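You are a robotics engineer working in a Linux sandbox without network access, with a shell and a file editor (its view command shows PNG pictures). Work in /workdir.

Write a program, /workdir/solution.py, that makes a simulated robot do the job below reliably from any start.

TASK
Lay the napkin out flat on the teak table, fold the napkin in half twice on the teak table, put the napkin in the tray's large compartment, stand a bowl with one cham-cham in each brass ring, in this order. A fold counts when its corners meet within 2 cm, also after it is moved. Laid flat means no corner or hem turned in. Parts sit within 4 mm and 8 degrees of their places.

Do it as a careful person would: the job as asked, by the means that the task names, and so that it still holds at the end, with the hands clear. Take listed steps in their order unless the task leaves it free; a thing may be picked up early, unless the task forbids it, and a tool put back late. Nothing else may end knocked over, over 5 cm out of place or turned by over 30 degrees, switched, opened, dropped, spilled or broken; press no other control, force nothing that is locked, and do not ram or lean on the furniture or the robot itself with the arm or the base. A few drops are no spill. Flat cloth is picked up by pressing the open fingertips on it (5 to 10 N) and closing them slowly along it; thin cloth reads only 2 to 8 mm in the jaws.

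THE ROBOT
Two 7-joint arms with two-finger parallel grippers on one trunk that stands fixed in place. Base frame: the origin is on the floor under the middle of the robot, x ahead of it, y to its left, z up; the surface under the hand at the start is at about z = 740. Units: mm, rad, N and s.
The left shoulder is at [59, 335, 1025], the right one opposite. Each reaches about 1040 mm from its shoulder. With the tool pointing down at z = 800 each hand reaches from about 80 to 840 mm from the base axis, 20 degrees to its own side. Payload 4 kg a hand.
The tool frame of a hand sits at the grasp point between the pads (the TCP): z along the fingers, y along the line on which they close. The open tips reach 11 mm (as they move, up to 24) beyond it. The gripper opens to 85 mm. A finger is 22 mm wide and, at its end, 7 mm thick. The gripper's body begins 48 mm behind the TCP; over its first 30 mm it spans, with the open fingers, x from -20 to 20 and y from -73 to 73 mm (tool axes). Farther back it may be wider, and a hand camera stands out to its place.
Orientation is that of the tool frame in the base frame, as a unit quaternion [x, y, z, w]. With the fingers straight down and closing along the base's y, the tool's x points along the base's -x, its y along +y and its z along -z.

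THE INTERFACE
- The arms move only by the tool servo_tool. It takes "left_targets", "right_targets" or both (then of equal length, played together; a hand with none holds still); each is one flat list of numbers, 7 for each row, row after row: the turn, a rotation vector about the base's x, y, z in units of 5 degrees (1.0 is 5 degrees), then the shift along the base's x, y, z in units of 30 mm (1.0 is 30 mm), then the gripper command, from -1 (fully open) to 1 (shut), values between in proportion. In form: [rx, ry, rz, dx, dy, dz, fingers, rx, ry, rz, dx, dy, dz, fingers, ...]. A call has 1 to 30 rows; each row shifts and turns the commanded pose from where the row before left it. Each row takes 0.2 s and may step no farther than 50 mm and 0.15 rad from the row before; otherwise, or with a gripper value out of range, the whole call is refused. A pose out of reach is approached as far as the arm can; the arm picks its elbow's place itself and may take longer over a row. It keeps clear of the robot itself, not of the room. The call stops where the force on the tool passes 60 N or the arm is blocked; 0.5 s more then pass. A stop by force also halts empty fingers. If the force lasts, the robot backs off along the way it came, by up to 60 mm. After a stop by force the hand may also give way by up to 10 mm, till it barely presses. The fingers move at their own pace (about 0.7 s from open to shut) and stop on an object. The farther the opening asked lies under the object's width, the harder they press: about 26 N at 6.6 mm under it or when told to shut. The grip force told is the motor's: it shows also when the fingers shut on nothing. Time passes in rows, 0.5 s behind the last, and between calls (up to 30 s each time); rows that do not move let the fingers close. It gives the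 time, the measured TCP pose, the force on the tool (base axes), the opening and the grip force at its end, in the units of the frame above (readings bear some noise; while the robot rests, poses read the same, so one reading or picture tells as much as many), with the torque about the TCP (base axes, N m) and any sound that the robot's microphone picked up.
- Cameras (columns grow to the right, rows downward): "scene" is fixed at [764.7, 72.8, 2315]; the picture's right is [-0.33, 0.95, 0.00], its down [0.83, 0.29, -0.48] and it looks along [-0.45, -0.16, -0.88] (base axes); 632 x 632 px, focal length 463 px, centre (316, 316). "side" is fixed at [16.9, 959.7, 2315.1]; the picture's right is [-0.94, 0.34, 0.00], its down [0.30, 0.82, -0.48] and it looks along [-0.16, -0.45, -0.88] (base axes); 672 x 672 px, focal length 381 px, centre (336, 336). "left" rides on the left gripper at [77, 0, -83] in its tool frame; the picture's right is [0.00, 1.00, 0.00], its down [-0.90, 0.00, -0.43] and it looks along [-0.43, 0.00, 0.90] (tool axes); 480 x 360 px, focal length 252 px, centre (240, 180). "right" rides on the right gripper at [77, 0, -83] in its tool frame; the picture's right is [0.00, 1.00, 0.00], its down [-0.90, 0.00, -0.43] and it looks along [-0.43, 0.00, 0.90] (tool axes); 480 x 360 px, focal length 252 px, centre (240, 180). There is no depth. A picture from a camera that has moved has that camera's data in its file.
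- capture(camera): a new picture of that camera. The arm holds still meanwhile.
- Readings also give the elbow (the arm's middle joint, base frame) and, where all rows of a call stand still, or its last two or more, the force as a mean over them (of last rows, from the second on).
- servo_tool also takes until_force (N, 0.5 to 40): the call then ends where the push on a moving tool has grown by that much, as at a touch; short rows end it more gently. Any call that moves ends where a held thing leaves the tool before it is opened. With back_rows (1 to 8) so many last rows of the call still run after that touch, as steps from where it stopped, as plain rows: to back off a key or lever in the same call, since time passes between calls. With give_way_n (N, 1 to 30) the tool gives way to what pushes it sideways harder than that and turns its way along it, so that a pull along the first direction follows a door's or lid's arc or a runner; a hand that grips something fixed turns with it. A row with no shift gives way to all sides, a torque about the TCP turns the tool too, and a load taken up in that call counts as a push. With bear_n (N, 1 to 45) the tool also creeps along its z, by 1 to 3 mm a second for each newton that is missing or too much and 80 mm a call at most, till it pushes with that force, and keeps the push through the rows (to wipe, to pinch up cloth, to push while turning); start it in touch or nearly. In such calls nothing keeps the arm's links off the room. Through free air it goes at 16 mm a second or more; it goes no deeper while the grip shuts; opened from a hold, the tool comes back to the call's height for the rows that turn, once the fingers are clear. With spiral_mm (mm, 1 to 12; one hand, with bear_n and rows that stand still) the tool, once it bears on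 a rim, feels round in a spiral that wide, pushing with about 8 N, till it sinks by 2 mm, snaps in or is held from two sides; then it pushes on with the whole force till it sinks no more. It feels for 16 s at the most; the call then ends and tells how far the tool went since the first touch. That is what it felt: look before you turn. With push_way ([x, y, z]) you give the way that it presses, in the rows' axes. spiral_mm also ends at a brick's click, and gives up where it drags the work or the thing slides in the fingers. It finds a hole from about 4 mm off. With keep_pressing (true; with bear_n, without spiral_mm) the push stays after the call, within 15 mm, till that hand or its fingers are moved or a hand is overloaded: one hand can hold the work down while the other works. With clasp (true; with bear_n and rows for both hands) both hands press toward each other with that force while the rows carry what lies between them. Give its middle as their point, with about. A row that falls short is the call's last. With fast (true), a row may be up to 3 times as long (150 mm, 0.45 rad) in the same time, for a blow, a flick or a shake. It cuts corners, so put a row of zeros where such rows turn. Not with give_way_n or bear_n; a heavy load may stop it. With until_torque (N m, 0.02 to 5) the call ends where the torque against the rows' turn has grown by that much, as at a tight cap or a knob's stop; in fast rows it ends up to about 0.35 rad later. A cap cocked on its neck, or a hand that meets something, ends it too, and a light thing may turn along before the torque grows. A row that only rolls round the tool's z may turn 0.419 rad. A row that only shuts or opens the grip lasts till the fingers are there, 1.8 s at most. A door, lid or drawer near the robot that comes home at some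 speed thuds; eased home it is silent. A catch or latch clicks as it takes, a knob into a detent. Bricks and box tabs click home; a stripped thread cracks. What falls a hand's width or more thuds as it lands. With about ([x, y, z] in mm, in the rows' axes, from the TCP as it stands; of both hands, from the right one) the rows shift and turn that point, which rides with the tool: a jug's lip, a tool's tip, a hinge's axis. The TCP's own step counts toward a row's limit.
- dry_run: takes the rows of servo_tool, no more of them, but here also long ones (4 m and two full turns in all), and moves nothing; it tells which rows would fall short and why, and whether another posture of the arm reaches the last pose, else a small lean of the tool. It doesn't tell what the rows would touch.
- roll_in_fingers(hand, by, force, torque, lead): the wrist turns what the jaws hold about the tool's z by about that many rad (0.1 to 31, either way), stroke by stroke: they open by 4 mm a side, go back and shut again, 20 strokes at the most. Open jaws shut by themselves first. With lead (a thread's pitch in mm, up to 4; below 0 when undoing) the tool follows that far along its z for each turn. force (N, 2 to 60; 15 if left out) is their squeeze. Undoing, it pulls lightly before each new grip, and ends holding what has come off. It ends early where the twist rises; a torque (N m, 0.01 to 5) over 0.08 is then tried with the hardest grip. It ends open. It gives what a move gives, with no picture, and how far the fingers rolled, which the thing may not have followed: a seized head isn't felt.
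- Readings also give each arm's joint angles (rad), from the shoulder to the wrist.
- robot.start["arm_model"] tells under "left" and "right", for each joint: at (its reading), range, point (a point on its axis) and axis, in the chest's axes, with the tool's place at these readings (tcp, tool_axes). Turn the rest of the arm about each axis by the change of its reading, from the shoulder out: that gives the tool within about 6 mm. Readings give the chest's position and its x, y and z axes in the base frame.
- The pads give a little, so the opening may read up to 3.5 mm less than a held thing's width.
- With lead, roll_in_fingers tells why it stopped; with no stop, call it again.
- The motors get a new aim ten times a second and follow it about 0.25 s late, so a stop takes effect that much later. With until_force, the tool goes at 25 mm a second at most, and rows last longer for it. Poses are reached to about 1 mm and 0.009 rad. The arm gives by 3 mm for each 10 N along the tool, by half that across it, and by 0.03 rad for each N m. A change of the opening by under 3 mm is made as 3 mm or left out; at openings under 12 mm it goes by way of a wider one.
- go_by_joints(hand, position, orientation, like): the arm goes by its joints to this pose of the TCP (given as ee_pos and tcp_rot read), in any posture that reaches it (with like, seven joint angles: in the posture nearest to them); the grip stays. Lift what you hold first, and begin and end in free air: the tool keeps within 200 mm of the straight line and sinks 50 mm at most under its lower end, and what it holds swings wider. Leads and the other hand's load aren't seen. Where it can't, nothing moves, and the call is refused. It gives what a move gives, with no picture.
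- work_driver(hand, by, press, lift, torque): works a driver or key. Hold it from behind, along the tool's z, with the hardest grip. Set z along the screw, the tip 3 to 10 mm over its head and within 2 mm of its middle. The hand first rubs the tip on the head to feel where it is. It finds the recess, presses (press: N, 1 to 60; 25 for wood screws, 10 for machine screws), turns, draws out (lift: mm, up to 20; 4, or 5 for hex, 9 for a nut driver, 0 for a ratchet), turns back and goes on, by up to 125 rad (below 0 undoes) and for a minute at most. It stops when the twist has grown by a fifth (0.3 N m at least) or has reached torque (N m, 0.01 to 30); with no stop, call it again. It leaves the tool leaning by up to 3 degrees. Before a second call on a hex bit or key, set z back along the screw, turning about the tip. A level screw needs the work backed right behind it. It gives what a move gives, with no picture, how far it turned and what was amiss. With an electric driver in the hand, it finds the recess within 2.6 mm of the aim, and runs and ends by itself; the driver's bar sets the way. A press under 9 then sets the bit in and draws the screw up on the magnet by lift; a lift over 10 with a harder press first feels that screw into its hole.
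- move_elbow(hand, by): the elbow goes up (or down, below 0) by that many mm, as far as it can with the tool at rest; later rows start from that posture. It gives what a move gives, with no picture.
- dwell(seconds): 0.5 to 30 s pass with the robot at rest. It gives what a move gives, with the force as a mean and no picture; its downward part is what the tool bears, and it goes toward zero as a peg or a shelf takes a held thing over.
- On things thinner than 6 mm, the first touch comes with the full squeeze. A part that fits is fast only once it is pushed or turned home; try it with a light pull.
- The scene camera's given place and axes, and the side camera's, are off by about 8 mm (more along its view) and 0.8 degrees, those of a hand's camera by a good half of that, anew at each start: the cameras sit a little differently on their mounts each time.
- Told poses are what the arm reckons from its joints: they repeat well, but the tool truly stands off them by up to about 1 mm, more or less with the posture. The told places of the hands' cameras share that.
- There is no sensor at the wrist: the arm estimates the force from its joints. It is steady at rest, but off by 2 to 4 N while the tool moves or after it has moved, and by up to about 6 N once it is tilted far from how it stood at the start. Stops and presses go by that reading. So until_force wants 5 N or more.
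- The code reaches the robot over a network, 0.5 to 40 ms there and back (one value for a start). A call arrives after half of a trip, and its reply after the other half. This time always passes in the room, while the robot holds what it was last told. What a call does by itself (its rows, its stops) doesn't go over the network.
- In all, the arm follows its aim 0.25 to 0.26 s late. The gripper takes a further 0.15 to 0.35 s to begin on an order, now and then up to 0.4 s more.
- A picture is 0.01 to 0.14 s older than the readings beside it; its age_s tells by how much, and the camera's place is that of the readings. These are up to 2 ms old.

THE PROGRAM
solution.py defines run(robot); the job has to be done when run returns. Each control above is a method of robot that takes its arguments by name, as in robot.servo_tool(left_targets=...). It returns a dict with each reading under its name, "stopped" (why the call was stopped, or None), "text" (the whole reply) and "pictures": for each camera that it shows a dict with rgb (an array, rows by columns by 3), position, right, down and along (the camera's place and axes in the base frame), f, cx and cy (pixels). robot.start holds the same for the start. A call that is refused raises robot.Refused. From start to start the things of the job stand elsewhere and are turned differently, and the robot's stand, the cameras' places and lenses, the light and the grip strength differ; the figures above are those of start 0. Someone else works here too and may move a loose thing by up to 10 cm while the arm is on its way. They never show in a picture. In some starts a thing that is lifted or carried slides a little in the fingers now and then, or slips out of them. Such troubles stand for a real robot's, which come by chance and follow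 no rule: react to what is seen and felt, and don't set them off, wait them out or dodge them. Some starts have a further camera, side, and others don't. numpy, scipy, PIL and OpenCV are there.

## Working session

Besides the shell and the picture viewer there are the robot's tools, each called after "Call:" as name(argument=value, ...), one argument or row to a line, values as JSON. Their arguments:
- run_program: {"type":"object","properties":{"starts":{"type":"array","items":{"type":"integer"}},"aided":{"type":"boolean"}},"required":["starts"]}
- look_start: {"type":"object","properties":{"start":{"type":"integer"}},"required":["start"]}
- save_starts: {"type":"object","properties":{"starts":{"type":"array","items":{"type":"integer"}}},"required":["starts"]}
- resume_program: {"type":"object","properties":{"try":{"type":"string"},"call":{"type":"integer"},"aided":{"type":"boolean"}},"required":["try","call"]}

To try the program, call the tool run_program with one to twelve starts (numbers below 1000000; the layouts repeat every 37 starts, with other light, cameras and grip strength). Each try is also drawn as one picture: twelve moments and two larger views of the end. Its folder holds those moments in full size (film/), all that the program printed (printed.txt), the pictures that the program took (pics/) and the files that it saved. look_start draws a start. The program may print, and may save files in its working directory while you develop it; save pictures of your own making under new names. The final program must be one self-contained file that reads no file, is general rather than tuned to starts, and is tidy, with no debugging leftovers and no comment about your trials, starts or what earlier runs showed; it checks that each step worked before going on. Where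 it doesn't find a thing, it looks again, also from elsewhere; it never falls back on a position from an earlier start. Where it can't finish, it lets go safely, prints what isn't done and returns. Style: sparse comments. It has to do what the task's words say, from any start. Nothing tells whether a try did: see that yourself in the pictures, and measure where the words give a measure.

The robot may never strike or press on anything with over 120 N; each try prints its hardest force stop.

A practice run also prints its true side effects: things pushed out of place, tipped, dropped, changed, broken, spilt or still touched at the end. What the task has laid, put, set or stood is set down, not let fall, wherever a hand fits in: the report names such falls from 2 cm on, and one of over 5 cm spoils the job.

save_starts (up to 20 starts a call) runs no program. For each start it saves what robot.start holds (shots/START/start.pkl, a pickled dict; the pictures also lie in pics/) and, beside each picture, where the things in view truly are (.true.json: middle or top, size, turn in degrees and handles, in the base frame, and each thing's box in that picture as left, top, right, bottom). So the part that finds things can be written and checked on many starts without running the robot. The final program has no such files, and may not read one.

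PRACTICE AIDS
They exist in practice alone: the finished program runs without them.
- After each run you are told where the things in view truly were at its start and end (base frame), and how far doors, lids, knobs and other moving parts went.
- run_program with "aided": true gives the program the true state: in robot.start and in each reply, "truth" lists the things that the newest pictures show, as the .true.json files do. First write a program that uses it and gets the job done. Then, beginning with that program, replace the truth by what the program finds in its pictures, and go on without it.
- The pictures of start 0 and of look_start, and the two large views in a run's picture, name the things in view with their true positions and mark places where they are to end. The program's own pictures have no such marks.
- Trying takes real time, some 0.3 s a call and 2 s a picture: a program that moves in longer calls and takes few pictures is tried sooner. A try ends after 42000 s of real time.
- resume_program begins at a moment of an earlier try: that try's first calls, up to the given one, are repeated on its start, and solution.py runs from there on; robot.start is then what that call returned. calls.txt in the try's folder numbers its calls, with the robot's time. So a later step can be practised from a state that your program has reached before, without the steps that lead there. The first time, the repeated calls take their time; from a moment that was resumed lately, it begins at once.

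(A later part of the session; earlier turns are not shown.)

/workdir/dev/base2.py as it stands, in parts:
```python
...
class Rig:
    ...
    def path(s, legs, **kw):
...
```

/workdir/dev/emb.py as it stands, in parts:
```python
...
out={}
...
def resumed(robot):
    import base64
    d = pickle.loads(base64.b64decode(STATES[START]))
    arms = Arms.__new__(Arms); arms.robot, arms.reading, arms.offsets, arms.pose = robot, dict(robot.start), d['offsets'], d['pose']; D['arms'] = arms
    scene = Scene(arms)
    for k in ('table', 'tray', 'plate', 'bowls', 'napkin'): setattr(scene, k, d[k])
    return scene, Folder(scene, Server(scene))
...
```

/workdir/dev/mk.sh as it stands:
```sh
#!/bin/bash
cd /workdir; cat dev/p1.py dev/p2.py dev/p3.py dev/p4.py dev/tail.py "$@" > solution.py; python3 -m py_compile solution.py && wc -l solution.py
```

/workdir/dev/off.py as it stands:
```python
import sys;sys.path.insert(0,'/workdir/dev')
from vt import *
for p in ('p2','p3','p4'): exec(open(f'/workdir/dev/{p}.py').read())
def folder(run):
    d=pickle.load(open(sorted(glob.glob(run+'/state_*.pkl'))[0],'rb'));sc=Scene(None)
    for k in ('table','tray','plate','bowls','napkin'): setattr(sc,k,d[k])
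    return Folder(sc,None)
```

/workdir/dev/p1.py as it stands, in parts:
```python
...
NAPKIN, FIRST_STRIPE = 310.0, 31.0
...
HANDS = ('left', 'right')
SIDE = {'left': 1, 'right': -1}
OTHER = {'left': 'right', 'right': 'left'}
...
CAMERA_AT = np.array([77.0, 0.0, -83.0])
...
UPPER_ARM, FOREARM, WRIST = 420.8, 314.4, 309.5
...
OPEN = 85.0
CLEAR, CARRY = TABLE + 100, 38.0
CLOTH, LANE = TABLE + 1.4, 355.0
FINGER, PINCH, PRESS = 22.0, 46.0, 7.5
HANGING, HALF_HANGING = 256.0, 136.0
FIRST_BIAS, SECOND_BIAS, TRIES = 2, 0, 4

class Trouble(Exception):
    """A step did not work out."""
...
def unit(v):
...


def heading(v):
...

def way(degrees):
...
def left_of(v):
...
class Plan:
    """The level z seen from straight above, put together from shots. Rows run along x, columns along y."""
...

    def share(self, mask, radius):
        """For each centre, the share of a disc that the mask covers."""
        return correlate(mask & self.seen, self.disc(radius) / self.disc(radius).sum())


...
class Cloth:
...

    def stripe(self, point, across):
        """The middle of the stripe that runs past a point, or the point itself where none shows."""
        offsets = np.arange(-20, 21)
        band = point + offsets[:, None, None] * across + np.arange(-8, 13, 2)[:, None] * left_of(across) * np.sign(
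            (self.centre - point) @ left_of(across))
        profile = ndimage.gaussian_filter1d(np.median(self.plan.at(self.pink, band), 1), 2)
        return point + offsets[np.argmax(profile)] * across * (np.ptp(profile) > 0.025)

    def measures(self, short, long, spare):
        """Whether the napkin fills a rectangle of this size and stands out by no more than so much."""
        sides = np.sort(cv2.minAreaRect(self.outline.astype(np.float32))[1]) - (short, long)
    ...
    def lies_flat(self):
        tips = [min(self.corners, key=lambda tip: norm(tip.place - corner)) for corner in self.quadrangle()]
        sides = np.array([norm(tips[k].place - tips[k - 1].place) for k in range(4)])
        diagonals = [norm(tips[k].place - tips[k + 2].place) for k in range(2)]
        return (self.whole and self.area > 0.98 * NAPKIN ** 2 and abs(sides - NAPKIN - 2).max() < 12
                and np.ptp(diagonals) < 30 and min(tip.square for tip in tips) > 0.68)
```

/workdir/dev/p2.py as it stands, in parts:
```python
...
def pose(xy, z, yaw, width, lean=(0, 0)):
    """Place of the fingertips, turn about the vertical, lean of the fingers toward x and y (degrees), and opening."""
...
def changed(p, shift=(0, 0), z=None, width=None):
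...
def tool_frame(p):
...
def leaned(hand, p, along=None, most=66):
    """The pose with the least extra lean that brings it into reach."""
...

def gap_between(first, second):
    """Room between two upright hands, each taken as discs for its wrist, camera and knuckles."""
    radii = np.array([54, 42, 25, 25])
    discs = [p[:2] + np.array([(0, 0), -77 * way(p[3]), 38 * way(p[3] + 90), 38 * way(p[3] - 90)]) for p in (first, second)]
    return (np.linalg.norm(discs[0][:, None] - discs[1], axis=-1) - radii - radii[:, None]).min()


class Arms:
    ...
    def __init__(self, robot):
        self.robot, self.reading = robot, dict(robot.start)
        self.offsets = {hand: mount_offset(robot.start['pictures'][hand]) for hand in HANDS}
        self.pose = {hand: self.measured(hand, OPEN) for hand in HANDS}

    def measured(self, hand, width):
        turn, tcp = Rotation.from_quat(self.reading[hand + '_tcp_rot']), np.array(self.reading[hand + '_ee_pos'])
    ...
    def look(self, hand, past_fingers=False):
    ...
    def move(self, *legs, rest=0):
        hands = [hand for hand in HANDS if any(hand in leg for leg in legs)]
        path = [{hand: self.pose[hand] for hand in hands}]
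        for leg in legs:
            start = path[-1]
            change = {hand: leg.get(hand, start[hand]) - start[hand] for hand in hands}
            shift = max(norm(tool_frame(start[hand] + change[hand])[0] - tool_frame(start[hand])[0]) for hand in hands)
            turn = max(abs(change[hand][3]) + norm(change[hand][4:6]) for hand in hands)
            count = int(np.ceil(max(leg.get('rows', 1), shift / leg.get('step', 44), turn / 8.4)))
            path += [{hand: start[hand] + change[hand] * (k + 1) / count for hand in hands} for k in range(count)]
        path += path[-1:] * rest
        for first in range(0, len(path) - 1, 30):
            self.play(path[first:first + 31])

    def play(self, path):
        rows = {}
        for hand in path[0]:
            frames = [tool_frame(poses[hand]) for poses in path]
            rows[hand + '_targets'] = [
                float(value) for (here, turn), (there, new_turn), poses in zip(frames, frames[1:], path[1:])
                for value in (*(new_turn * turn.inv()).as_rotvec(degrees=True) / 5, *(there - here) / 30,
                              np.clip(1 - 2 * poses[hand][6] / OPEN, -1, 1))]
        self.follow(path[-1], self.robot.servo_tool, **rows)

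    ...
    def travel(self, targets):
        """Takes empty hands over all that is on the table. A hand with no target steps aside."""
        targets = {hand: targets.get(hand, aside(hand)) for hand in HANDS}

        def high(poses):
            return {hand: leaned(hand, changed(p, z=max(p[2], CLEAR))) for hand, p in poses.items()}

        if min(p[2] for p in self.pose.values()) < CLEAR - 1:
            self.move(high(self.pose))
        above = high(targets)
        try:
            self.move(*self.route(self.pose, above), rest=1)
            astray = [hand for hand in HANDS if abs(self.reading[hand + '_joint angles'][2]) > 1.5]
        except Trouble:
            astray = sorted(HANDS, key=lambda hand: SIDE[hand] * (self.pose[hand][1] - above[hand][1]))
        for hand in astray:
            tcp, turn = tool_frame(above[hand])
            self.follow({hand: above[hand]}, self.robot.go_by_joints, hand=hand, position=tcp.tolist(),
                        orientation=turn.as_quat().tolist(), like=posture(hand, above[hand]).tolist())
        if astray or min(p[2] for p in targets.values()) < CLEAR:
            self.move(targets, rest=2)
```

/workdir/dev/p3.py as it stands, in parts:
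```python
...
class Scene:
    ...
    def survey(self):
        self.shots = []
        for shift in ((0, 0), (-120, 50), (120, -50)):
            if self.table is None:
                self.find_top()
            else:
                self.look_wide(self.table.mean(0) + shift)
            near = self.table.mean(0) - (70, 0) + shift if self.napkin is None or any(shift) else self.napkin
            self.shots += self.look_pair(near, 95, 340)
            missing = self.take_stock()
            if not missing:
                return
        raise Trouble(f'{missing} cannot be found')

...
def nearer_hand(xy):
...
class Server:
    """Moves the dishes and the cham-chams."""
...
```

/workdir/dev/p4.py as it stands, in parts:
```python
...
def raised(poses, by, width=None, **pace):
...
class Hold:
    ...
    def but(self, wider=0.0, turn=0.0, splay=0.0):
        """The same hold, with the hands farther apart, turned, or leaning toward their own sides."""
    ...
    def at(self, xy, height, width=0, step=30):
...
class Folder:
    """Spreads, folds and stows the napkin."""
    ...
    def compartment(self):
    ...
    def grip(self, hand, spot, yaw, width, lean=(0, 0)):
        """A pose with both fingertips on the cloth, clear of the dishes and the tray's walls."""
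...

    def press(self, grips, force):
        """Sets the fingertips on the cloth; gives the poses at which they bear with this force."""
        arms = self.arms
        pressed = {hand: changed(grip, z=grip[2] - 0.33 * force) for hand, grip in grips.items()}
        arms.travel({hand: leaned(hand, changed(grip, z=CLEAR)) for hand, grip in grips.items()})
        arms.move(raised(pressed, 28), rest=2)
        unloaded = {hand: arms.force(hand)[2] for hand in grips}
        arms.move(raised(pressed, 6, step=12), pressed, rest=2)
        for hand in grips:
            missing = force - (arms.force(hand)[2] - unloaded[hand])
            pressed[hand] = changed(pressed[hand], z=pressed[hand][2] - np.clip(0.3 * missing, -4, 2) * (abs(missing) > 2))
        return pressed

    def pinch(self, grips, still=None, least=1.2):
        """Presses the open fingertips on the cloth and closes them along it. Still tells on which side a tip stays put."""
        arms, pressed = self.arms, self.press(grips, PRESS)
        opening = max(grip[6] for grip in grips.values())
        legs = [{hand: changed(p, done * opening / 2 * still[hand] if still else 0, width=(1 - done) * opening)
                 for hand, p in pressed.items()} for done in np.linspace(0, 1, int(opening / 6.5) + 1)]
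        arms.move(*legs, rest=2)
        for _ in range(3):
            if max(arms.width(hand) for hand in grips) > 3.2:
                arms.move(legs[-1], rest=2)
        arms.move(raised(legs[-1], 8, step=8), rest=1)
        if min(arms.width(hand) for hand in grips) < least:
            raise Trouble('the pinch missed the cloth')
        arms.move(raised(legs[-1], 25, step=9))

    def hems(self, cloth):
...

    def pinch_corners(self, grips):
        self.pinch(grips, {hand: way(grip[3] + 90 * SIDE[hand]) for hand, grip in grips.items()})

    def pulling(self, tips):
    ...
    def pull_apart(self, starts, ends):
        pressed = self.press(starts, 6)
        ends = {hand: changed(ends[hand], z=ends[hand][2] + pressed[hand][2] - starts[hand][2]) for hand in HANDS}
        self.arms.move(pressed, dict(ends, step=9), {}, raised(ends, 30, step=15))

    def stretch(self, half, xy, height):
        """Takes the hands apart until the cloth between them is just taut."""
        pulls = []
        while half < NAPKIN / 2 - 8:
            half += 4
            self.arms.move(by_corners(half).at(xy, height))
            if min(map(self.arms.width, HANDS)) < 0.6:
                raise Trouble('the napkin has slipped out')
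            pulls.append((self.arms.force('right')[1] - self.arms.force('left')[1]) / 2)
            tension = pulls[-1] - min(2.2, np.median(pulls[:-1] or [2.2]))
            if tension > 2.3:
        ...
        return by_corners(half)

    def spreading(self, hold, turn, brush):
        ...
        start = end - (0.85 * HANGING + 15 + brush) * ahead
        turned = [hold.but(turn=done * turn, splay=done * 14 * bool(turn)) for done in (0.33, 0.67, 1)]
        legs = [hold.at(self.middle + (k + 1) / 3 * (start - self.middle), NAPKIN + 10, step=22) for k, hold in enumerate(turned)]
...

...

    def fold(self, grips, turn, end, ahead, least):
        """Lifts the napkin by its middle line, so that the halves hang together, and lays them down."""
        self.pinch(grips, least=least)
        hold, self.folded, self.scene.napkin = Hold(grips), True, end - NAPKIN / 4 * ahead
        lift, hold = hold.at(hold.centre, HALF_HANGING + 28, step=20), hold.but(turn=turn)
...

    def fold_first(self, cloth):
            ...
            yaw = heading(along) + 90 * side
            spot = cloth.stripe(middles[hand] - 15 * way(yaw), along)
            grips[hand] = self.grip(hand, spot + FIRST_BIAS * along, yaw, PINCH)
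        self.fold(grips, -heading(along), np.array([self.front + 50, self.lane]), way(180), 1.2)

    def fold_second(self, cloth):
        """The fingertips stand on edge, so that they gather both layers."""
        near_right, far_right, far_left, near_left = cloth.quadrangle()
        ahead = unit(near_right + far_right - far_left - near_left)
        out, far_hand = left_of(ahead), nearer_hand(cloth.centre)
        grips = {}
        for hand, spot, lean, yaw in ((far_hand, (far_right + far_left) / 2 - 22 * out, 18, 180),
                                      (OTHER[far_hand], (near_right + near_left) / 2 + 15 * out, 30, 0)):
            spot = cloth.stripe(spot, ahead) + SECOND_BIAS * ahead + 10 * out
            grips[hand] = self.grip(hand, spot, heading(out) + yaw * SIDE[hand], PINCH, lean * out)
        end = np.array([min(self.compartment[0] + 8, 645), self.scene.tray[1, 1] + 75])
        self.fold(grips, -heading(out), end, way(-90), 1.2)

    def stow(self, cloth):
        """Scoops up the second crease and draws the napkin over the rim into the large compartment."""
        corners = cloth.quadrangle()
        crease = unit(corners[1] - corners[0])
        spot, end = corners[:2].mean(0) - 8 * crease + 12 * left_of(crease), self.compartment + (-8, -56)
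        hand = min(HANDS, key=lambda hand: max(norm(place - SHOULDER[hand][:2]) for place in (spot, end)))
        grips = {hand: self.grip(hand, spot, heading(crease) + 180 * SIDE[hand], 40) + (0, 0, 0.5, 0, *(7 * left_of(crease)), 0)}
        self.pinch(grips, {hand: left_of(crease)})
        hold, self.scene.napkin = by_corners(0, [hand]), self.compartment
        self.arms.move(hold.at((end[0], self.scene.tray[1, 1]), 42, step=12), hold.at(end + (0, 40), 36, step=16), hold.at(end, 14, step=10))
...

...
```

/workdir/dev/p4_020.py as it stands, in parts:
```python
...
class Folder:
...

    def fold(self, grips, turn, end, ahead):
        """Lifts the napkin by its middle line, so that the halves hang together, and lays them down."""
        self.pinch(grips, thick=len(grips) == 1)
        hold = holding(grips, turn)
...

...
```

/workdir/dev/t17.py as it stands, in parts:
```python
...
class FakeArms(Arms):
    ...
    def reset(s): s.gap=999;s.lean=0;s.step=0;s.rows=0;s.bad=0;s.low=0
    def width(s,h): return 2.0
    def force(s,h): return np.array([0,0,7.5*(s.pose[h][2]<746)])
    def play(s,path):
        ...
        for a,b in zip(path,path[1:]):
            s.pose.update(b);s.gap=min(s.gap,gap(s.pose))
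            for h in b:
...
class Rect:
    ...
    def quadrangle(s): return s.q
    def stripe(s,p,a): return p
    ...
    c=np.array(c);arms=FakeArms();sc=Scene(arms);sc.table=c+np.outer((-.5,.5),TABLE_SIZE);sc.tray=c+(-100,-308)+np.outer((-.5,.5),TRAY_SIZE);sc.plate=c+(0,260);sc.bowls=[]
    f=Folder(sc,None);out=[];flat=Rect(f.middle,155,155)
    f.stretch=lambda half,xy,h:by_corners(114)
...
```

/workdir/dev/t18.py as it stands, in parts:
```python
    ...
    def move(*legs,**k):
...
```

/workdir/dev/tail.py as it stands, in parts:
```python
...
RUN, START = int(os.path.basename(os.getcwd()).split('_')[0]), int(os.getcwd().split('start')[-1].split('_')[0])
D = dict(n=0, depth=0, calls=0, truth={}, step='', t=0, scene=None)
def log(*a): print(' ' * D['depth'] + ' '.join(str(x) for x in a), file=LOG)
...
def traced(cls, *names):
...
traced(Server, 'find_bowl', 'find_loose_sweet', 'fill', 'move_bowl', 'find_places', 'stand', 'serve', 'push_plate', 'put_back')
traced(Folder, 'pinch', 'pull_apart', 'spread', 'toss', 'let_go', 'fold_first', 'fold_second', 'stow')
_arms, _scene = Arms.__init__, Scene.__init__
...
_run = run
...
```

```bash
cd /workdir && cp dev/p4.py dev/p4_047.py && python3 - <<'E'
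import re
def sub(f,a,b):
    s=open(f).read();assert s.count(a)==1,(f,a,s.count(a));open(f,'w').write(s.replace(a,b))
p1,p2,p3,p4=(f'dev/p{k}.py' for k in (1,2,3,4))
# drift and wall
sub(p2,"""        self.pose = {hand: self.measured(hand, OPEN) for hand in HANDS}
""","""        self.pose = {hand: self.measured(hand, OPEN) for hand in HANDS}
        self.drift, self.wall = {}, np.inf
""")
sub(p2,"""        path += path[-1:] * rest
        for first in range(0, len(path) - 1, 30):
            self.play(path[first:first + 31])
""","""        if any(foremost(p) > max(self.wall, foremost(path[0][hand])) for poses in path for hand, p in poses.items()):
            raise Trouble('a hand would come too near the wall')
        path += path[-1:] * rest
        for first in range(0, len(path) - 1, 30):
            self.play(path[first:first + 31])
        self.drift.update({hand: 0.7 * (self.reading[hand + '_ee_pos'] - tool_frame(p)[0]).clip(-5, 5)
                           for hand, p in path[-1].items() if rest and p[2] > CLOTH + 20})
""")
sub(p2,"""            frames = [tool_frame(poses[hand]) for poses in path]
""","""            frames = [tool_frame(poses[hand]) for poses in path]
            frames[0] = frames[0][0] + self.drift.pop(hand, 0), frames[0][1]
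""")
sub(p2,"""def gap_between(first, second):""","""def foremost(p):
    \"\"\"How far ahead the hand's camera, fingers or wrist come.\"\"\"
    tcp, turn = tool_frame(p)
    return tcp[0] + max(turn.apply([CAMERA_AT, (0, 45, 0), (0, -45, 0), (0, 0, -150), (0, 0, -WRIST)])[:, 0] + (32, 20, 20, 55, 55))


def gap_between(first, second):""")
sub(p2,"shift / leg.get('step', 44)","shift / leg.get('step', 43)")
sub(p2,"""        for hand in astray:
            tcp, turn = tool_frame(above[hand])
""","""        for hand in astray:
            tcp, turn = tool_frame(above[hand])
            self.drift.pop(hand, None)
""")
sub(p3,"""            near = self.table.mean(0) - (70, 0)""","""            self.arms.wall = self.table[1, 0] + 5
            near = self.table.mean(0) - (70, 0)""")
# stripe
sub(p1,"""    def stripe(self, point, across):
        \"\"\"The middle of the stripe that runs past a point, or the point itself where none shows.\"\"\"
        offsets = np.arange(-20, 21)
        band = point + offsets[:, None, None] * across + np.arange(-8, 13, 2)[:, None] * left_of(across) * np.sign(
            (self.centre - point) @ left_of(across))
        profile = ndimage.gaussian_filter1d(np.median(self.plan.at(self.pink, band), 1), 2)
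        return point + offsets[np.argmax(profile)] * across * (np.ptp(profile) > 0.025)

""","")
sub(p1,"""    def share(self, mask, radius):""","""    def stripe(self, point, across):
        \"\"\"The middle of the napkin's stripe that runs past a point, or the point itself where none shows.\"\"\"
        offsets = np.arange(-28, 28, 0.25)
        band = point + offsets[:, None, None] * across + np.arange(-9, 10) * left_of(across)[:, None].T.T.T if False else \\
            point + offsets[:, None, None] * across + np.outer(np.arange(-9, 10), left_of(across))
        profile = np.median(self.at(self.red - self.yellow, band), 1)
        profile = (ndimage.gaussian_filter1d(profile, 10) - ndimage.gaussian_filter1d(profile, 32)) * (abs(offsets) < 20)
        return point + offsets[np.argmax(profile)] * across * (profile.max() > 0.015)

    def share(self, mask, radius):""")
sub(p1,"""        band = point + offsets[:, None, None] * across + np.arange(-9, 10) * left_of(across)[:, None].T.T.T if False else \\
            point +""","""        band = point +""")
sub(p1,"""abs(sides - NAPKIN - 2).max() < 12
                and np.ptp(diagonals) < 30 and min(tip.square for tip in tips) > 0.68)""","""abs(sides - NAPKIN - 1).max() < 15
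                and np.ptp(diagonals) < 26 and all(tip.square > 0.68 and tip.pattern > 0.55 for tip in tips))""")
sub(p1,"FIRST_BIAS, SECOND_BIAS, TRIES = 2, 0, 4","RIDGE, TRIES = 60, 4")
# folding
sub(p4,"""    def press(self, grips, force):
        \"\"\"Sets the fingertips on the cloth; gives the poses at which they bear with this force.\"\"\"
        arms = self.arms
        pressed = {hand: changed(grip, z=grip[2] - 0.33 * force) for hand, grip in grips.items()}
        arms.travel({hand: leaned(hand, changed(grip, z=CLEAR)) for hand, grip in grips.items()})
""","""    def hover(self, grips):
        self.arms.travel({hand: leaned(hand, changed(grip, z=CLEAR)) for hand, grip in grips.items()})

    def centred(self, hand, grip):
        \"\"\"The grip, shifted so that the stripe below the hand runs midway between the fingers.\"\"\"
        plan = Plan([self.arms.look(hand, past_fingers=True)], CLOTH, grip, 40, 0.5)
        return changed(grip, plan.stripe(grip[:2], way(grip[3] + 90)) - grip[:2])

    def press(self, grips, force):
        \"\"\"Sets the fingertips on the cloth; gives the poses at which they bear with this force.\"\"\"
        arms = self.arms
        pressed = {hand: changed(grip, z=grip[2] - 0.33 * force) for hand, grip in grips.items()}
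""")
sub(p4,"""    def pinch(self, grips, still=None, least=1.2):""","""    def pinch(self, grips, still=None):""")
sub(p4,"""        if min(arms.width(hand) for hand in grips) < least:
            raise Trouble('the pinch missed the cloth')
        arms.move(raised(legs[-1], 25, step=9))
""","""        self.check_hold(grips)
        arms.move(raised(legs[-1], 25, step=9))

    def check_hold(self, hands):
        if min(map(self.arms.width, hands)) < 1:
            raise Trouble('the fingers do not hold the cloth')
""")
sub(p4,"""    def pinch_corners(self, grips):
""","""    def pinch_corners(self, grips):
        self.hover(grips)
""")
sub(p4,"""        pressed = self.press(starts, 6)
""","""        self.hover(starts)
        pressed = self.press(starts, 6)
""")
sub(p4,"""            if min(map(self.arms.width, HANDS)) < 0.6:
                raise Trouble('the napkin has slipped out')
""","""            self.check_hold(HANDS)
""")
sub(p4,"""        turned = [hold.but(turn=done * turn""","""        if start[0] > self.arms.wall - 120:
            raise Trouble('the wall is too near')
        turned = [hold.but(turn=done * turn""")
sub(p4,"""    def fold(self, grips, turn, end, ahead, least):
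        \"\"\"Lifts the napkin by its middle line, so that the halves hang together, and lays them down.\"\"\"
        self.pinch(grips, least=least)
""","""    def fold(self, grips, turn, end, ahead):
        \"\"\"Lifts the napkin by its middle line, so that the halves hang together, and lays them down.\"\"\"
""")
sub(p4,"""            spot = cloth.stripe(middles[hand] - 15 * way(yaw), along)
            grips[hand] = self.grip(hand, spot + FIRST_BIAS * along, yaw, PINCH)
        self.fold(grips, -heading(along), np.array([self.front + 50, self.lane]), way(180), 1.2)
""","""            grips[hand] = self.grip(hand, middles[hand] - 15 * way(yaw), yaw, PINCH)
        self.hover(grips)
        grips = {hand: self.centred(hand, grip) for hand, grip in grips.items()}
        self.pinch(grips)
        self.fold(grips, -heading(along), np.array([self.front + 50, self.lane]), way(180))
""")
s=open(p4).read();a=s.index("    def fold_second");b=s.index("    def stow(")
s=s[:a]+'''    def fold_second(self, cloth):
        """One hand raises both layers at the crease; the other takes the ridge that this draws up to the open side."""
        near_right, far_right, far_left, near_left = cloth.quadrangle()
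        out, far = left_of(unit(near_right + far_right - far_left - near_left)), nearer_hand(cloth.centre)
        near = OTHER[far]
        grips = {near: self.grip(near, (near_right + near_left) / 2 + 24 * out, heading(out), PINCH, 30 * out),
                 far: self.grip(far, (far_right + far_left) / 2 - 24 * out, heading(out) + 180 * SIDE[far], 60)}
        self.hover(grips)
        grips = {hand: self.centred(hand, grip) for hand, grip in grips.items()}
        self.pinch({near: grips[near]})
        self.arms.move(raised({near: grips[near]}, RIDGE, 0, step=12), rest=2)
        self.peek(far)
        astride = {far: grips[far]}
        self.arms.move(raised(astride, 40), raised(astride, 3, step=14), raised(astride, 3, 0, rows=6), rest=2)
        self.check_hold(HANDS)
        end = np.array([min(self.compartment[0] + 8, 645), self.scene.tray[1, 1] + 75])
        self.fold(grips, -heading(out), end, way(-90))

    def peek(self, hand):
        pass

'''+s[b:]
open(p4,'w').write(s)
sub(p4,"""        self.pinch(grips, {hand: left_of(crease)})""","""        self.hover(grips)
        self.pinch(grips, {hand: left_of(crease)})""")
E
grep -n "cloth.stripe\|self.pink" dev/p?.py; sed -n 30,60p dev/t17.py
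```

```text
dev/p1.py:296:        self.pink = plan.blur(np.minimum(pink, 0.14) * self.mask, 1.5)
dev/p1.py:351:        seen = (self.plan.at(self.pink, corner.place + grid @ sides) + 1e-6 * grid[..., 0]).ravel()
        f.pinch_corners({h:f.corner_grips(flat.tips())[h]});f.draw_out(h)
    for name,job in dict(s0=lambda:f.spread(f.corner_grips(flat.tips()),0),sR=lambda:f.spread(f.corner_grips(flat.tips()),-90),sL=lambda:f.spread(f.corner_grips(flat.tips()),90),
        dL=lambda:draw('left'),dR=lambda:draw('right'),f1=lambda:f.fold_first(flat),f2=lambda:f.fold_second(Rect((f.front+105,f.lane),80,158)),st=lambda:f.stow(Rect((f.compartment[0],sc.tray[1,1]+135),80,80))).items():
        sc.look_pair=None;arms.travel({h:view(h,np.array([f.middle[0],f.lane+95*sd,TABLE]),340,90*sd) for h,sd in SIDE.items()});arms.reset()
        try: job();out.append(f'{name} g{arms.gap:.0f} l{arms.lean:.0f}/{arms.low:.0f}'+(f' STEP{arms.step:.0f}' if arms.step>49.5 else '')+(f' FAR{arms.bad:.0f}' if arms.bad>726 else ''))
        except Exception as e: out.append(f'{name} X {str(e)[-22:]}')
    print(c.astype(int),'|'.join(out))
```

```bash
cd /workdir && python3 - <<'E'
s=open('dev/t17.py').read()
s=s.replace("s.reset()\n","s.reset();s.drift={}\n",1).replace("            s.pose.update(b);","            s.pose.update(b);s.reading.update({h+'_ee_pos':tool_frame(p)[0] for h,p in b.items()});")
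s=s.replace("f=Folder(sc,None);","arms.wall=sc.table[1,0]+5;f=Folder(sc,None);f.centred=lambda h,g:g;")
open('dev/t17.py','w').write(s)
s=open('dev/tail.py').read()
s=s.replace("traced(Folder, 'pinch',","traced(Folder, 'centred', 'pinch',")
s+='''def peek(s, hand):
    s.arms.look(hand)
    if 'napkin' in D['truth']: log('= PEEK', np.array(D['truth']['napkin'][0]['own_corners']).astype(int).tolist())
Folder.peek = peek
'''
open('dev/tail.py','w').write(s)
s=open('dev/emb.py').read()
s=s.replace("; D['arms'] = arms","; D['arms'] = arms; arms.drift, arms.wall = {}, d['table'][1, 0] + 5")
open('dev/emb.py','w').write(s)
E
python3 dev/t17.py 2>&1 | cut -c1-200
```

```text
[483 -92] s0 g178 l12/0|sR g178 l40/14|sL g178 l15/14|dL g216 l30/0|dR g224 l10/0|f1 g126 l2/0|f2 g109 l30/30|st g226 l8/7
[483 -42] s0 g178 l8/0|sR g178 l34/14|sL g178 l19/14|dL g220 l26/0|dR g221 l16/0|f1 g126 l2/0|f2 g134 l30/30|st g222 l8/7
[483   8] s0 g178 l6/0|sR g178 l28/14|sL g178 l22/14|dL g224 l20/0|dR g225 l20/0|f1 g126 l2/0|f2 g143 l30/30|st g227 l8/7
[483  58] s0 g178 l8/0|sR g178 l22/14|sL g178 l28/14|dL g220 l16/0|dR g221 l24/0|f1 g126 l2/0|f2 g142 l30/30|st g222 l8/7
[ 533 -242] s0 g178 l30/2|sR g178 l62/14|sL g128 l14/14|dL g203 l48/0|dR g227 l4/2|f1 g126 l2/2|f2 g82 l37/30|st g228 l8/7
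[533 -42] s0 g178 l14/0|sR g178 l34/14|sL g178 l19/14|dL g220 l26/0|dR g221 l16/0|f1 g126 l2/0|f2 g143 l30/30|st g223 l8/7
[533   8] s0 g178 l12/0|sR g178 l28/14|sL g178 l22/14|dL g224 l20/0|dR g225 l20/0|f1 g126 l2/0|f2 g143 l30/30|st g227 l8/7
[533  58] s0 g178 l14/0|sR g178 l22/14|sL g178 l28/14|dL g220 l16/0|dR g221 l24/0|f1 g126 l2/0|f2 g143 l30/30|st g223 l8/7
[ 583 -142] s0 g178 l24/0|sR g178 l48/14|sL g178 l14/14|dL g212 l38/0|dR g218 l10/0|f1 g126 l2/0|f2 g132 l30/30|st g219 l8/7
[583 -92] s0 g178 l22/0|sR g178 l42/14|sL g178 l17/14|dL g216 l34/0|dR g224 l14/0|f1 g126 l2/0|f2 g143 l30/30|st g226 l8/7
[583 -42] s0 g178 l18/0|sR g178 l36/14|sL g178 l22/14|dL g220 l28/0|dR g221 l18/0|f1 g126 l2/0|f2 g143 l30/30|st g223 l8/7
[ 633 -142] s0 g178 l32/0|sR g178 l54/14|sL g178 l20/14|dL g212 l44/0|dR g221 l18/0|f1 g126 l4/0|f2 g140 l31/30|st g223 l8/7
[633 -92] s0 g178 l28/0|sR g178 l47/14|sL g178 l23/14|dL g216 l40/0|dR g225 l22/0|f1 g126 l2/0|f2 g143 l30/30|st g226 l8/7
[633 -42] s0 g178 l26/0|sR g178 l41/14|sL g178 l27/14|dL g220 l34/0|dR g221 l24/0|f1 g126 l2/0|f2 g143 l30/30|st g223 l8/7
[683 -92] s0 g178 l36/0|sR g174 l53/14|sL g178 l28/14|dL g217 l46/0|dR g225 l28/0|f1 g126 l8/0|f2 g120 l30/30|st g227 l8/7
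[683   8] s0 g178 l30/0|sR g178 l41/14|sL g178 l37/14|dL g218 l36/0|dR g218 l36/0|f1 g126 l2/0|f2 g134 l30/30|st g220 l8/7
[683 208] s0 g178 l42/0|sR g153 l24/14|sL g170 l61/26|dL g224 l22/0|dR g209 l56/0|f1 g126 l14/0|f2 g101 l37/30|st g212 l8/7
[683 308] s0 g186 l50/0|sR g158 l32/32|sL g166 l75/40|dL g237 l18/0|dR g210 l52/0|f1 g130 l23/2|f2 g108 l50/30|st g225 l7/7
[ 733 -142] s0 g178 l46/0|sR g160 l69/40|sL g150 l31/14|dL g213 l58/0|dR g222 l32/0|f1 g126 l18/0|f2 g116 l34/30|st g223 l8/7
```

```bash
cd /workdir && grep -n "def gap" -A10 dev/t15.py | head -14; cat > dev/x12.py <<'E'
def trial(robot):
    global TRIES, RIDGE
    TRIES = 1; RIDGE = (50, 80)[START % 2]
    _a = Folder.attempt
    def attempt(s, step, cloth):
        D['acts'] = D.get('acts', 0) + 1
        if D['acts'] > 5 and step.__name__ == 'open_up': raise Trouble('enough')
        return _a(s, step, cloth)
    Folder.attempt = attempt
    Server.serve = lambda s: None
    _run(robot)
E
dev/mk.sh dev/x12.py
```

```text
7:def gap(leg):
8-    a,b=chain('left',leg['left']),chain('right',leg['right']);return np.linalg.norm(a[:,None]-b,axis=-1).min()
9-for tx,ty in ((633,-42),(683,8),(483,8),(483,58),(683,-92),(733,-142),(533,-242),(483,-92),(683,208),(683,308)):
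10-    sc=Scene(None);c=np.array([tx,ty]);sc.table=c+np.outer((-.5,.5),TABLE_SIZE);sc.tray=c+(-100,-308)+np.outer((-.5,.5),TRAY_SIZE);sc.plate=c+(0,240);sc.bowls=[]
11-    f=Folder(sc,None);out=[]
12-    for turn in (0,-90,90):
13-        for half in (124,135):
14-            try:
15-                h=Hold({'left':180,'right':-180},half,turn);legs=[l for l in f.spreading(h) if l]
16-                top=np.array([f.front+155,f.lane])+(100 if turn else 195)*way(turn);t=Hold(h.yaw,85,turn).at(top,330)
17-                if half==124: out.append(f"| {turn}: gap {min(map(gap,legs)):.0f} top {gap(t):.0f} lean {max(norm(l[k][4:6]) for l in legs for k in HANDS):.0f} end {legs[-2]['left'][3:6].round()} {legs[-2]['right'][3:6].round()}")
1438 solution.py
```

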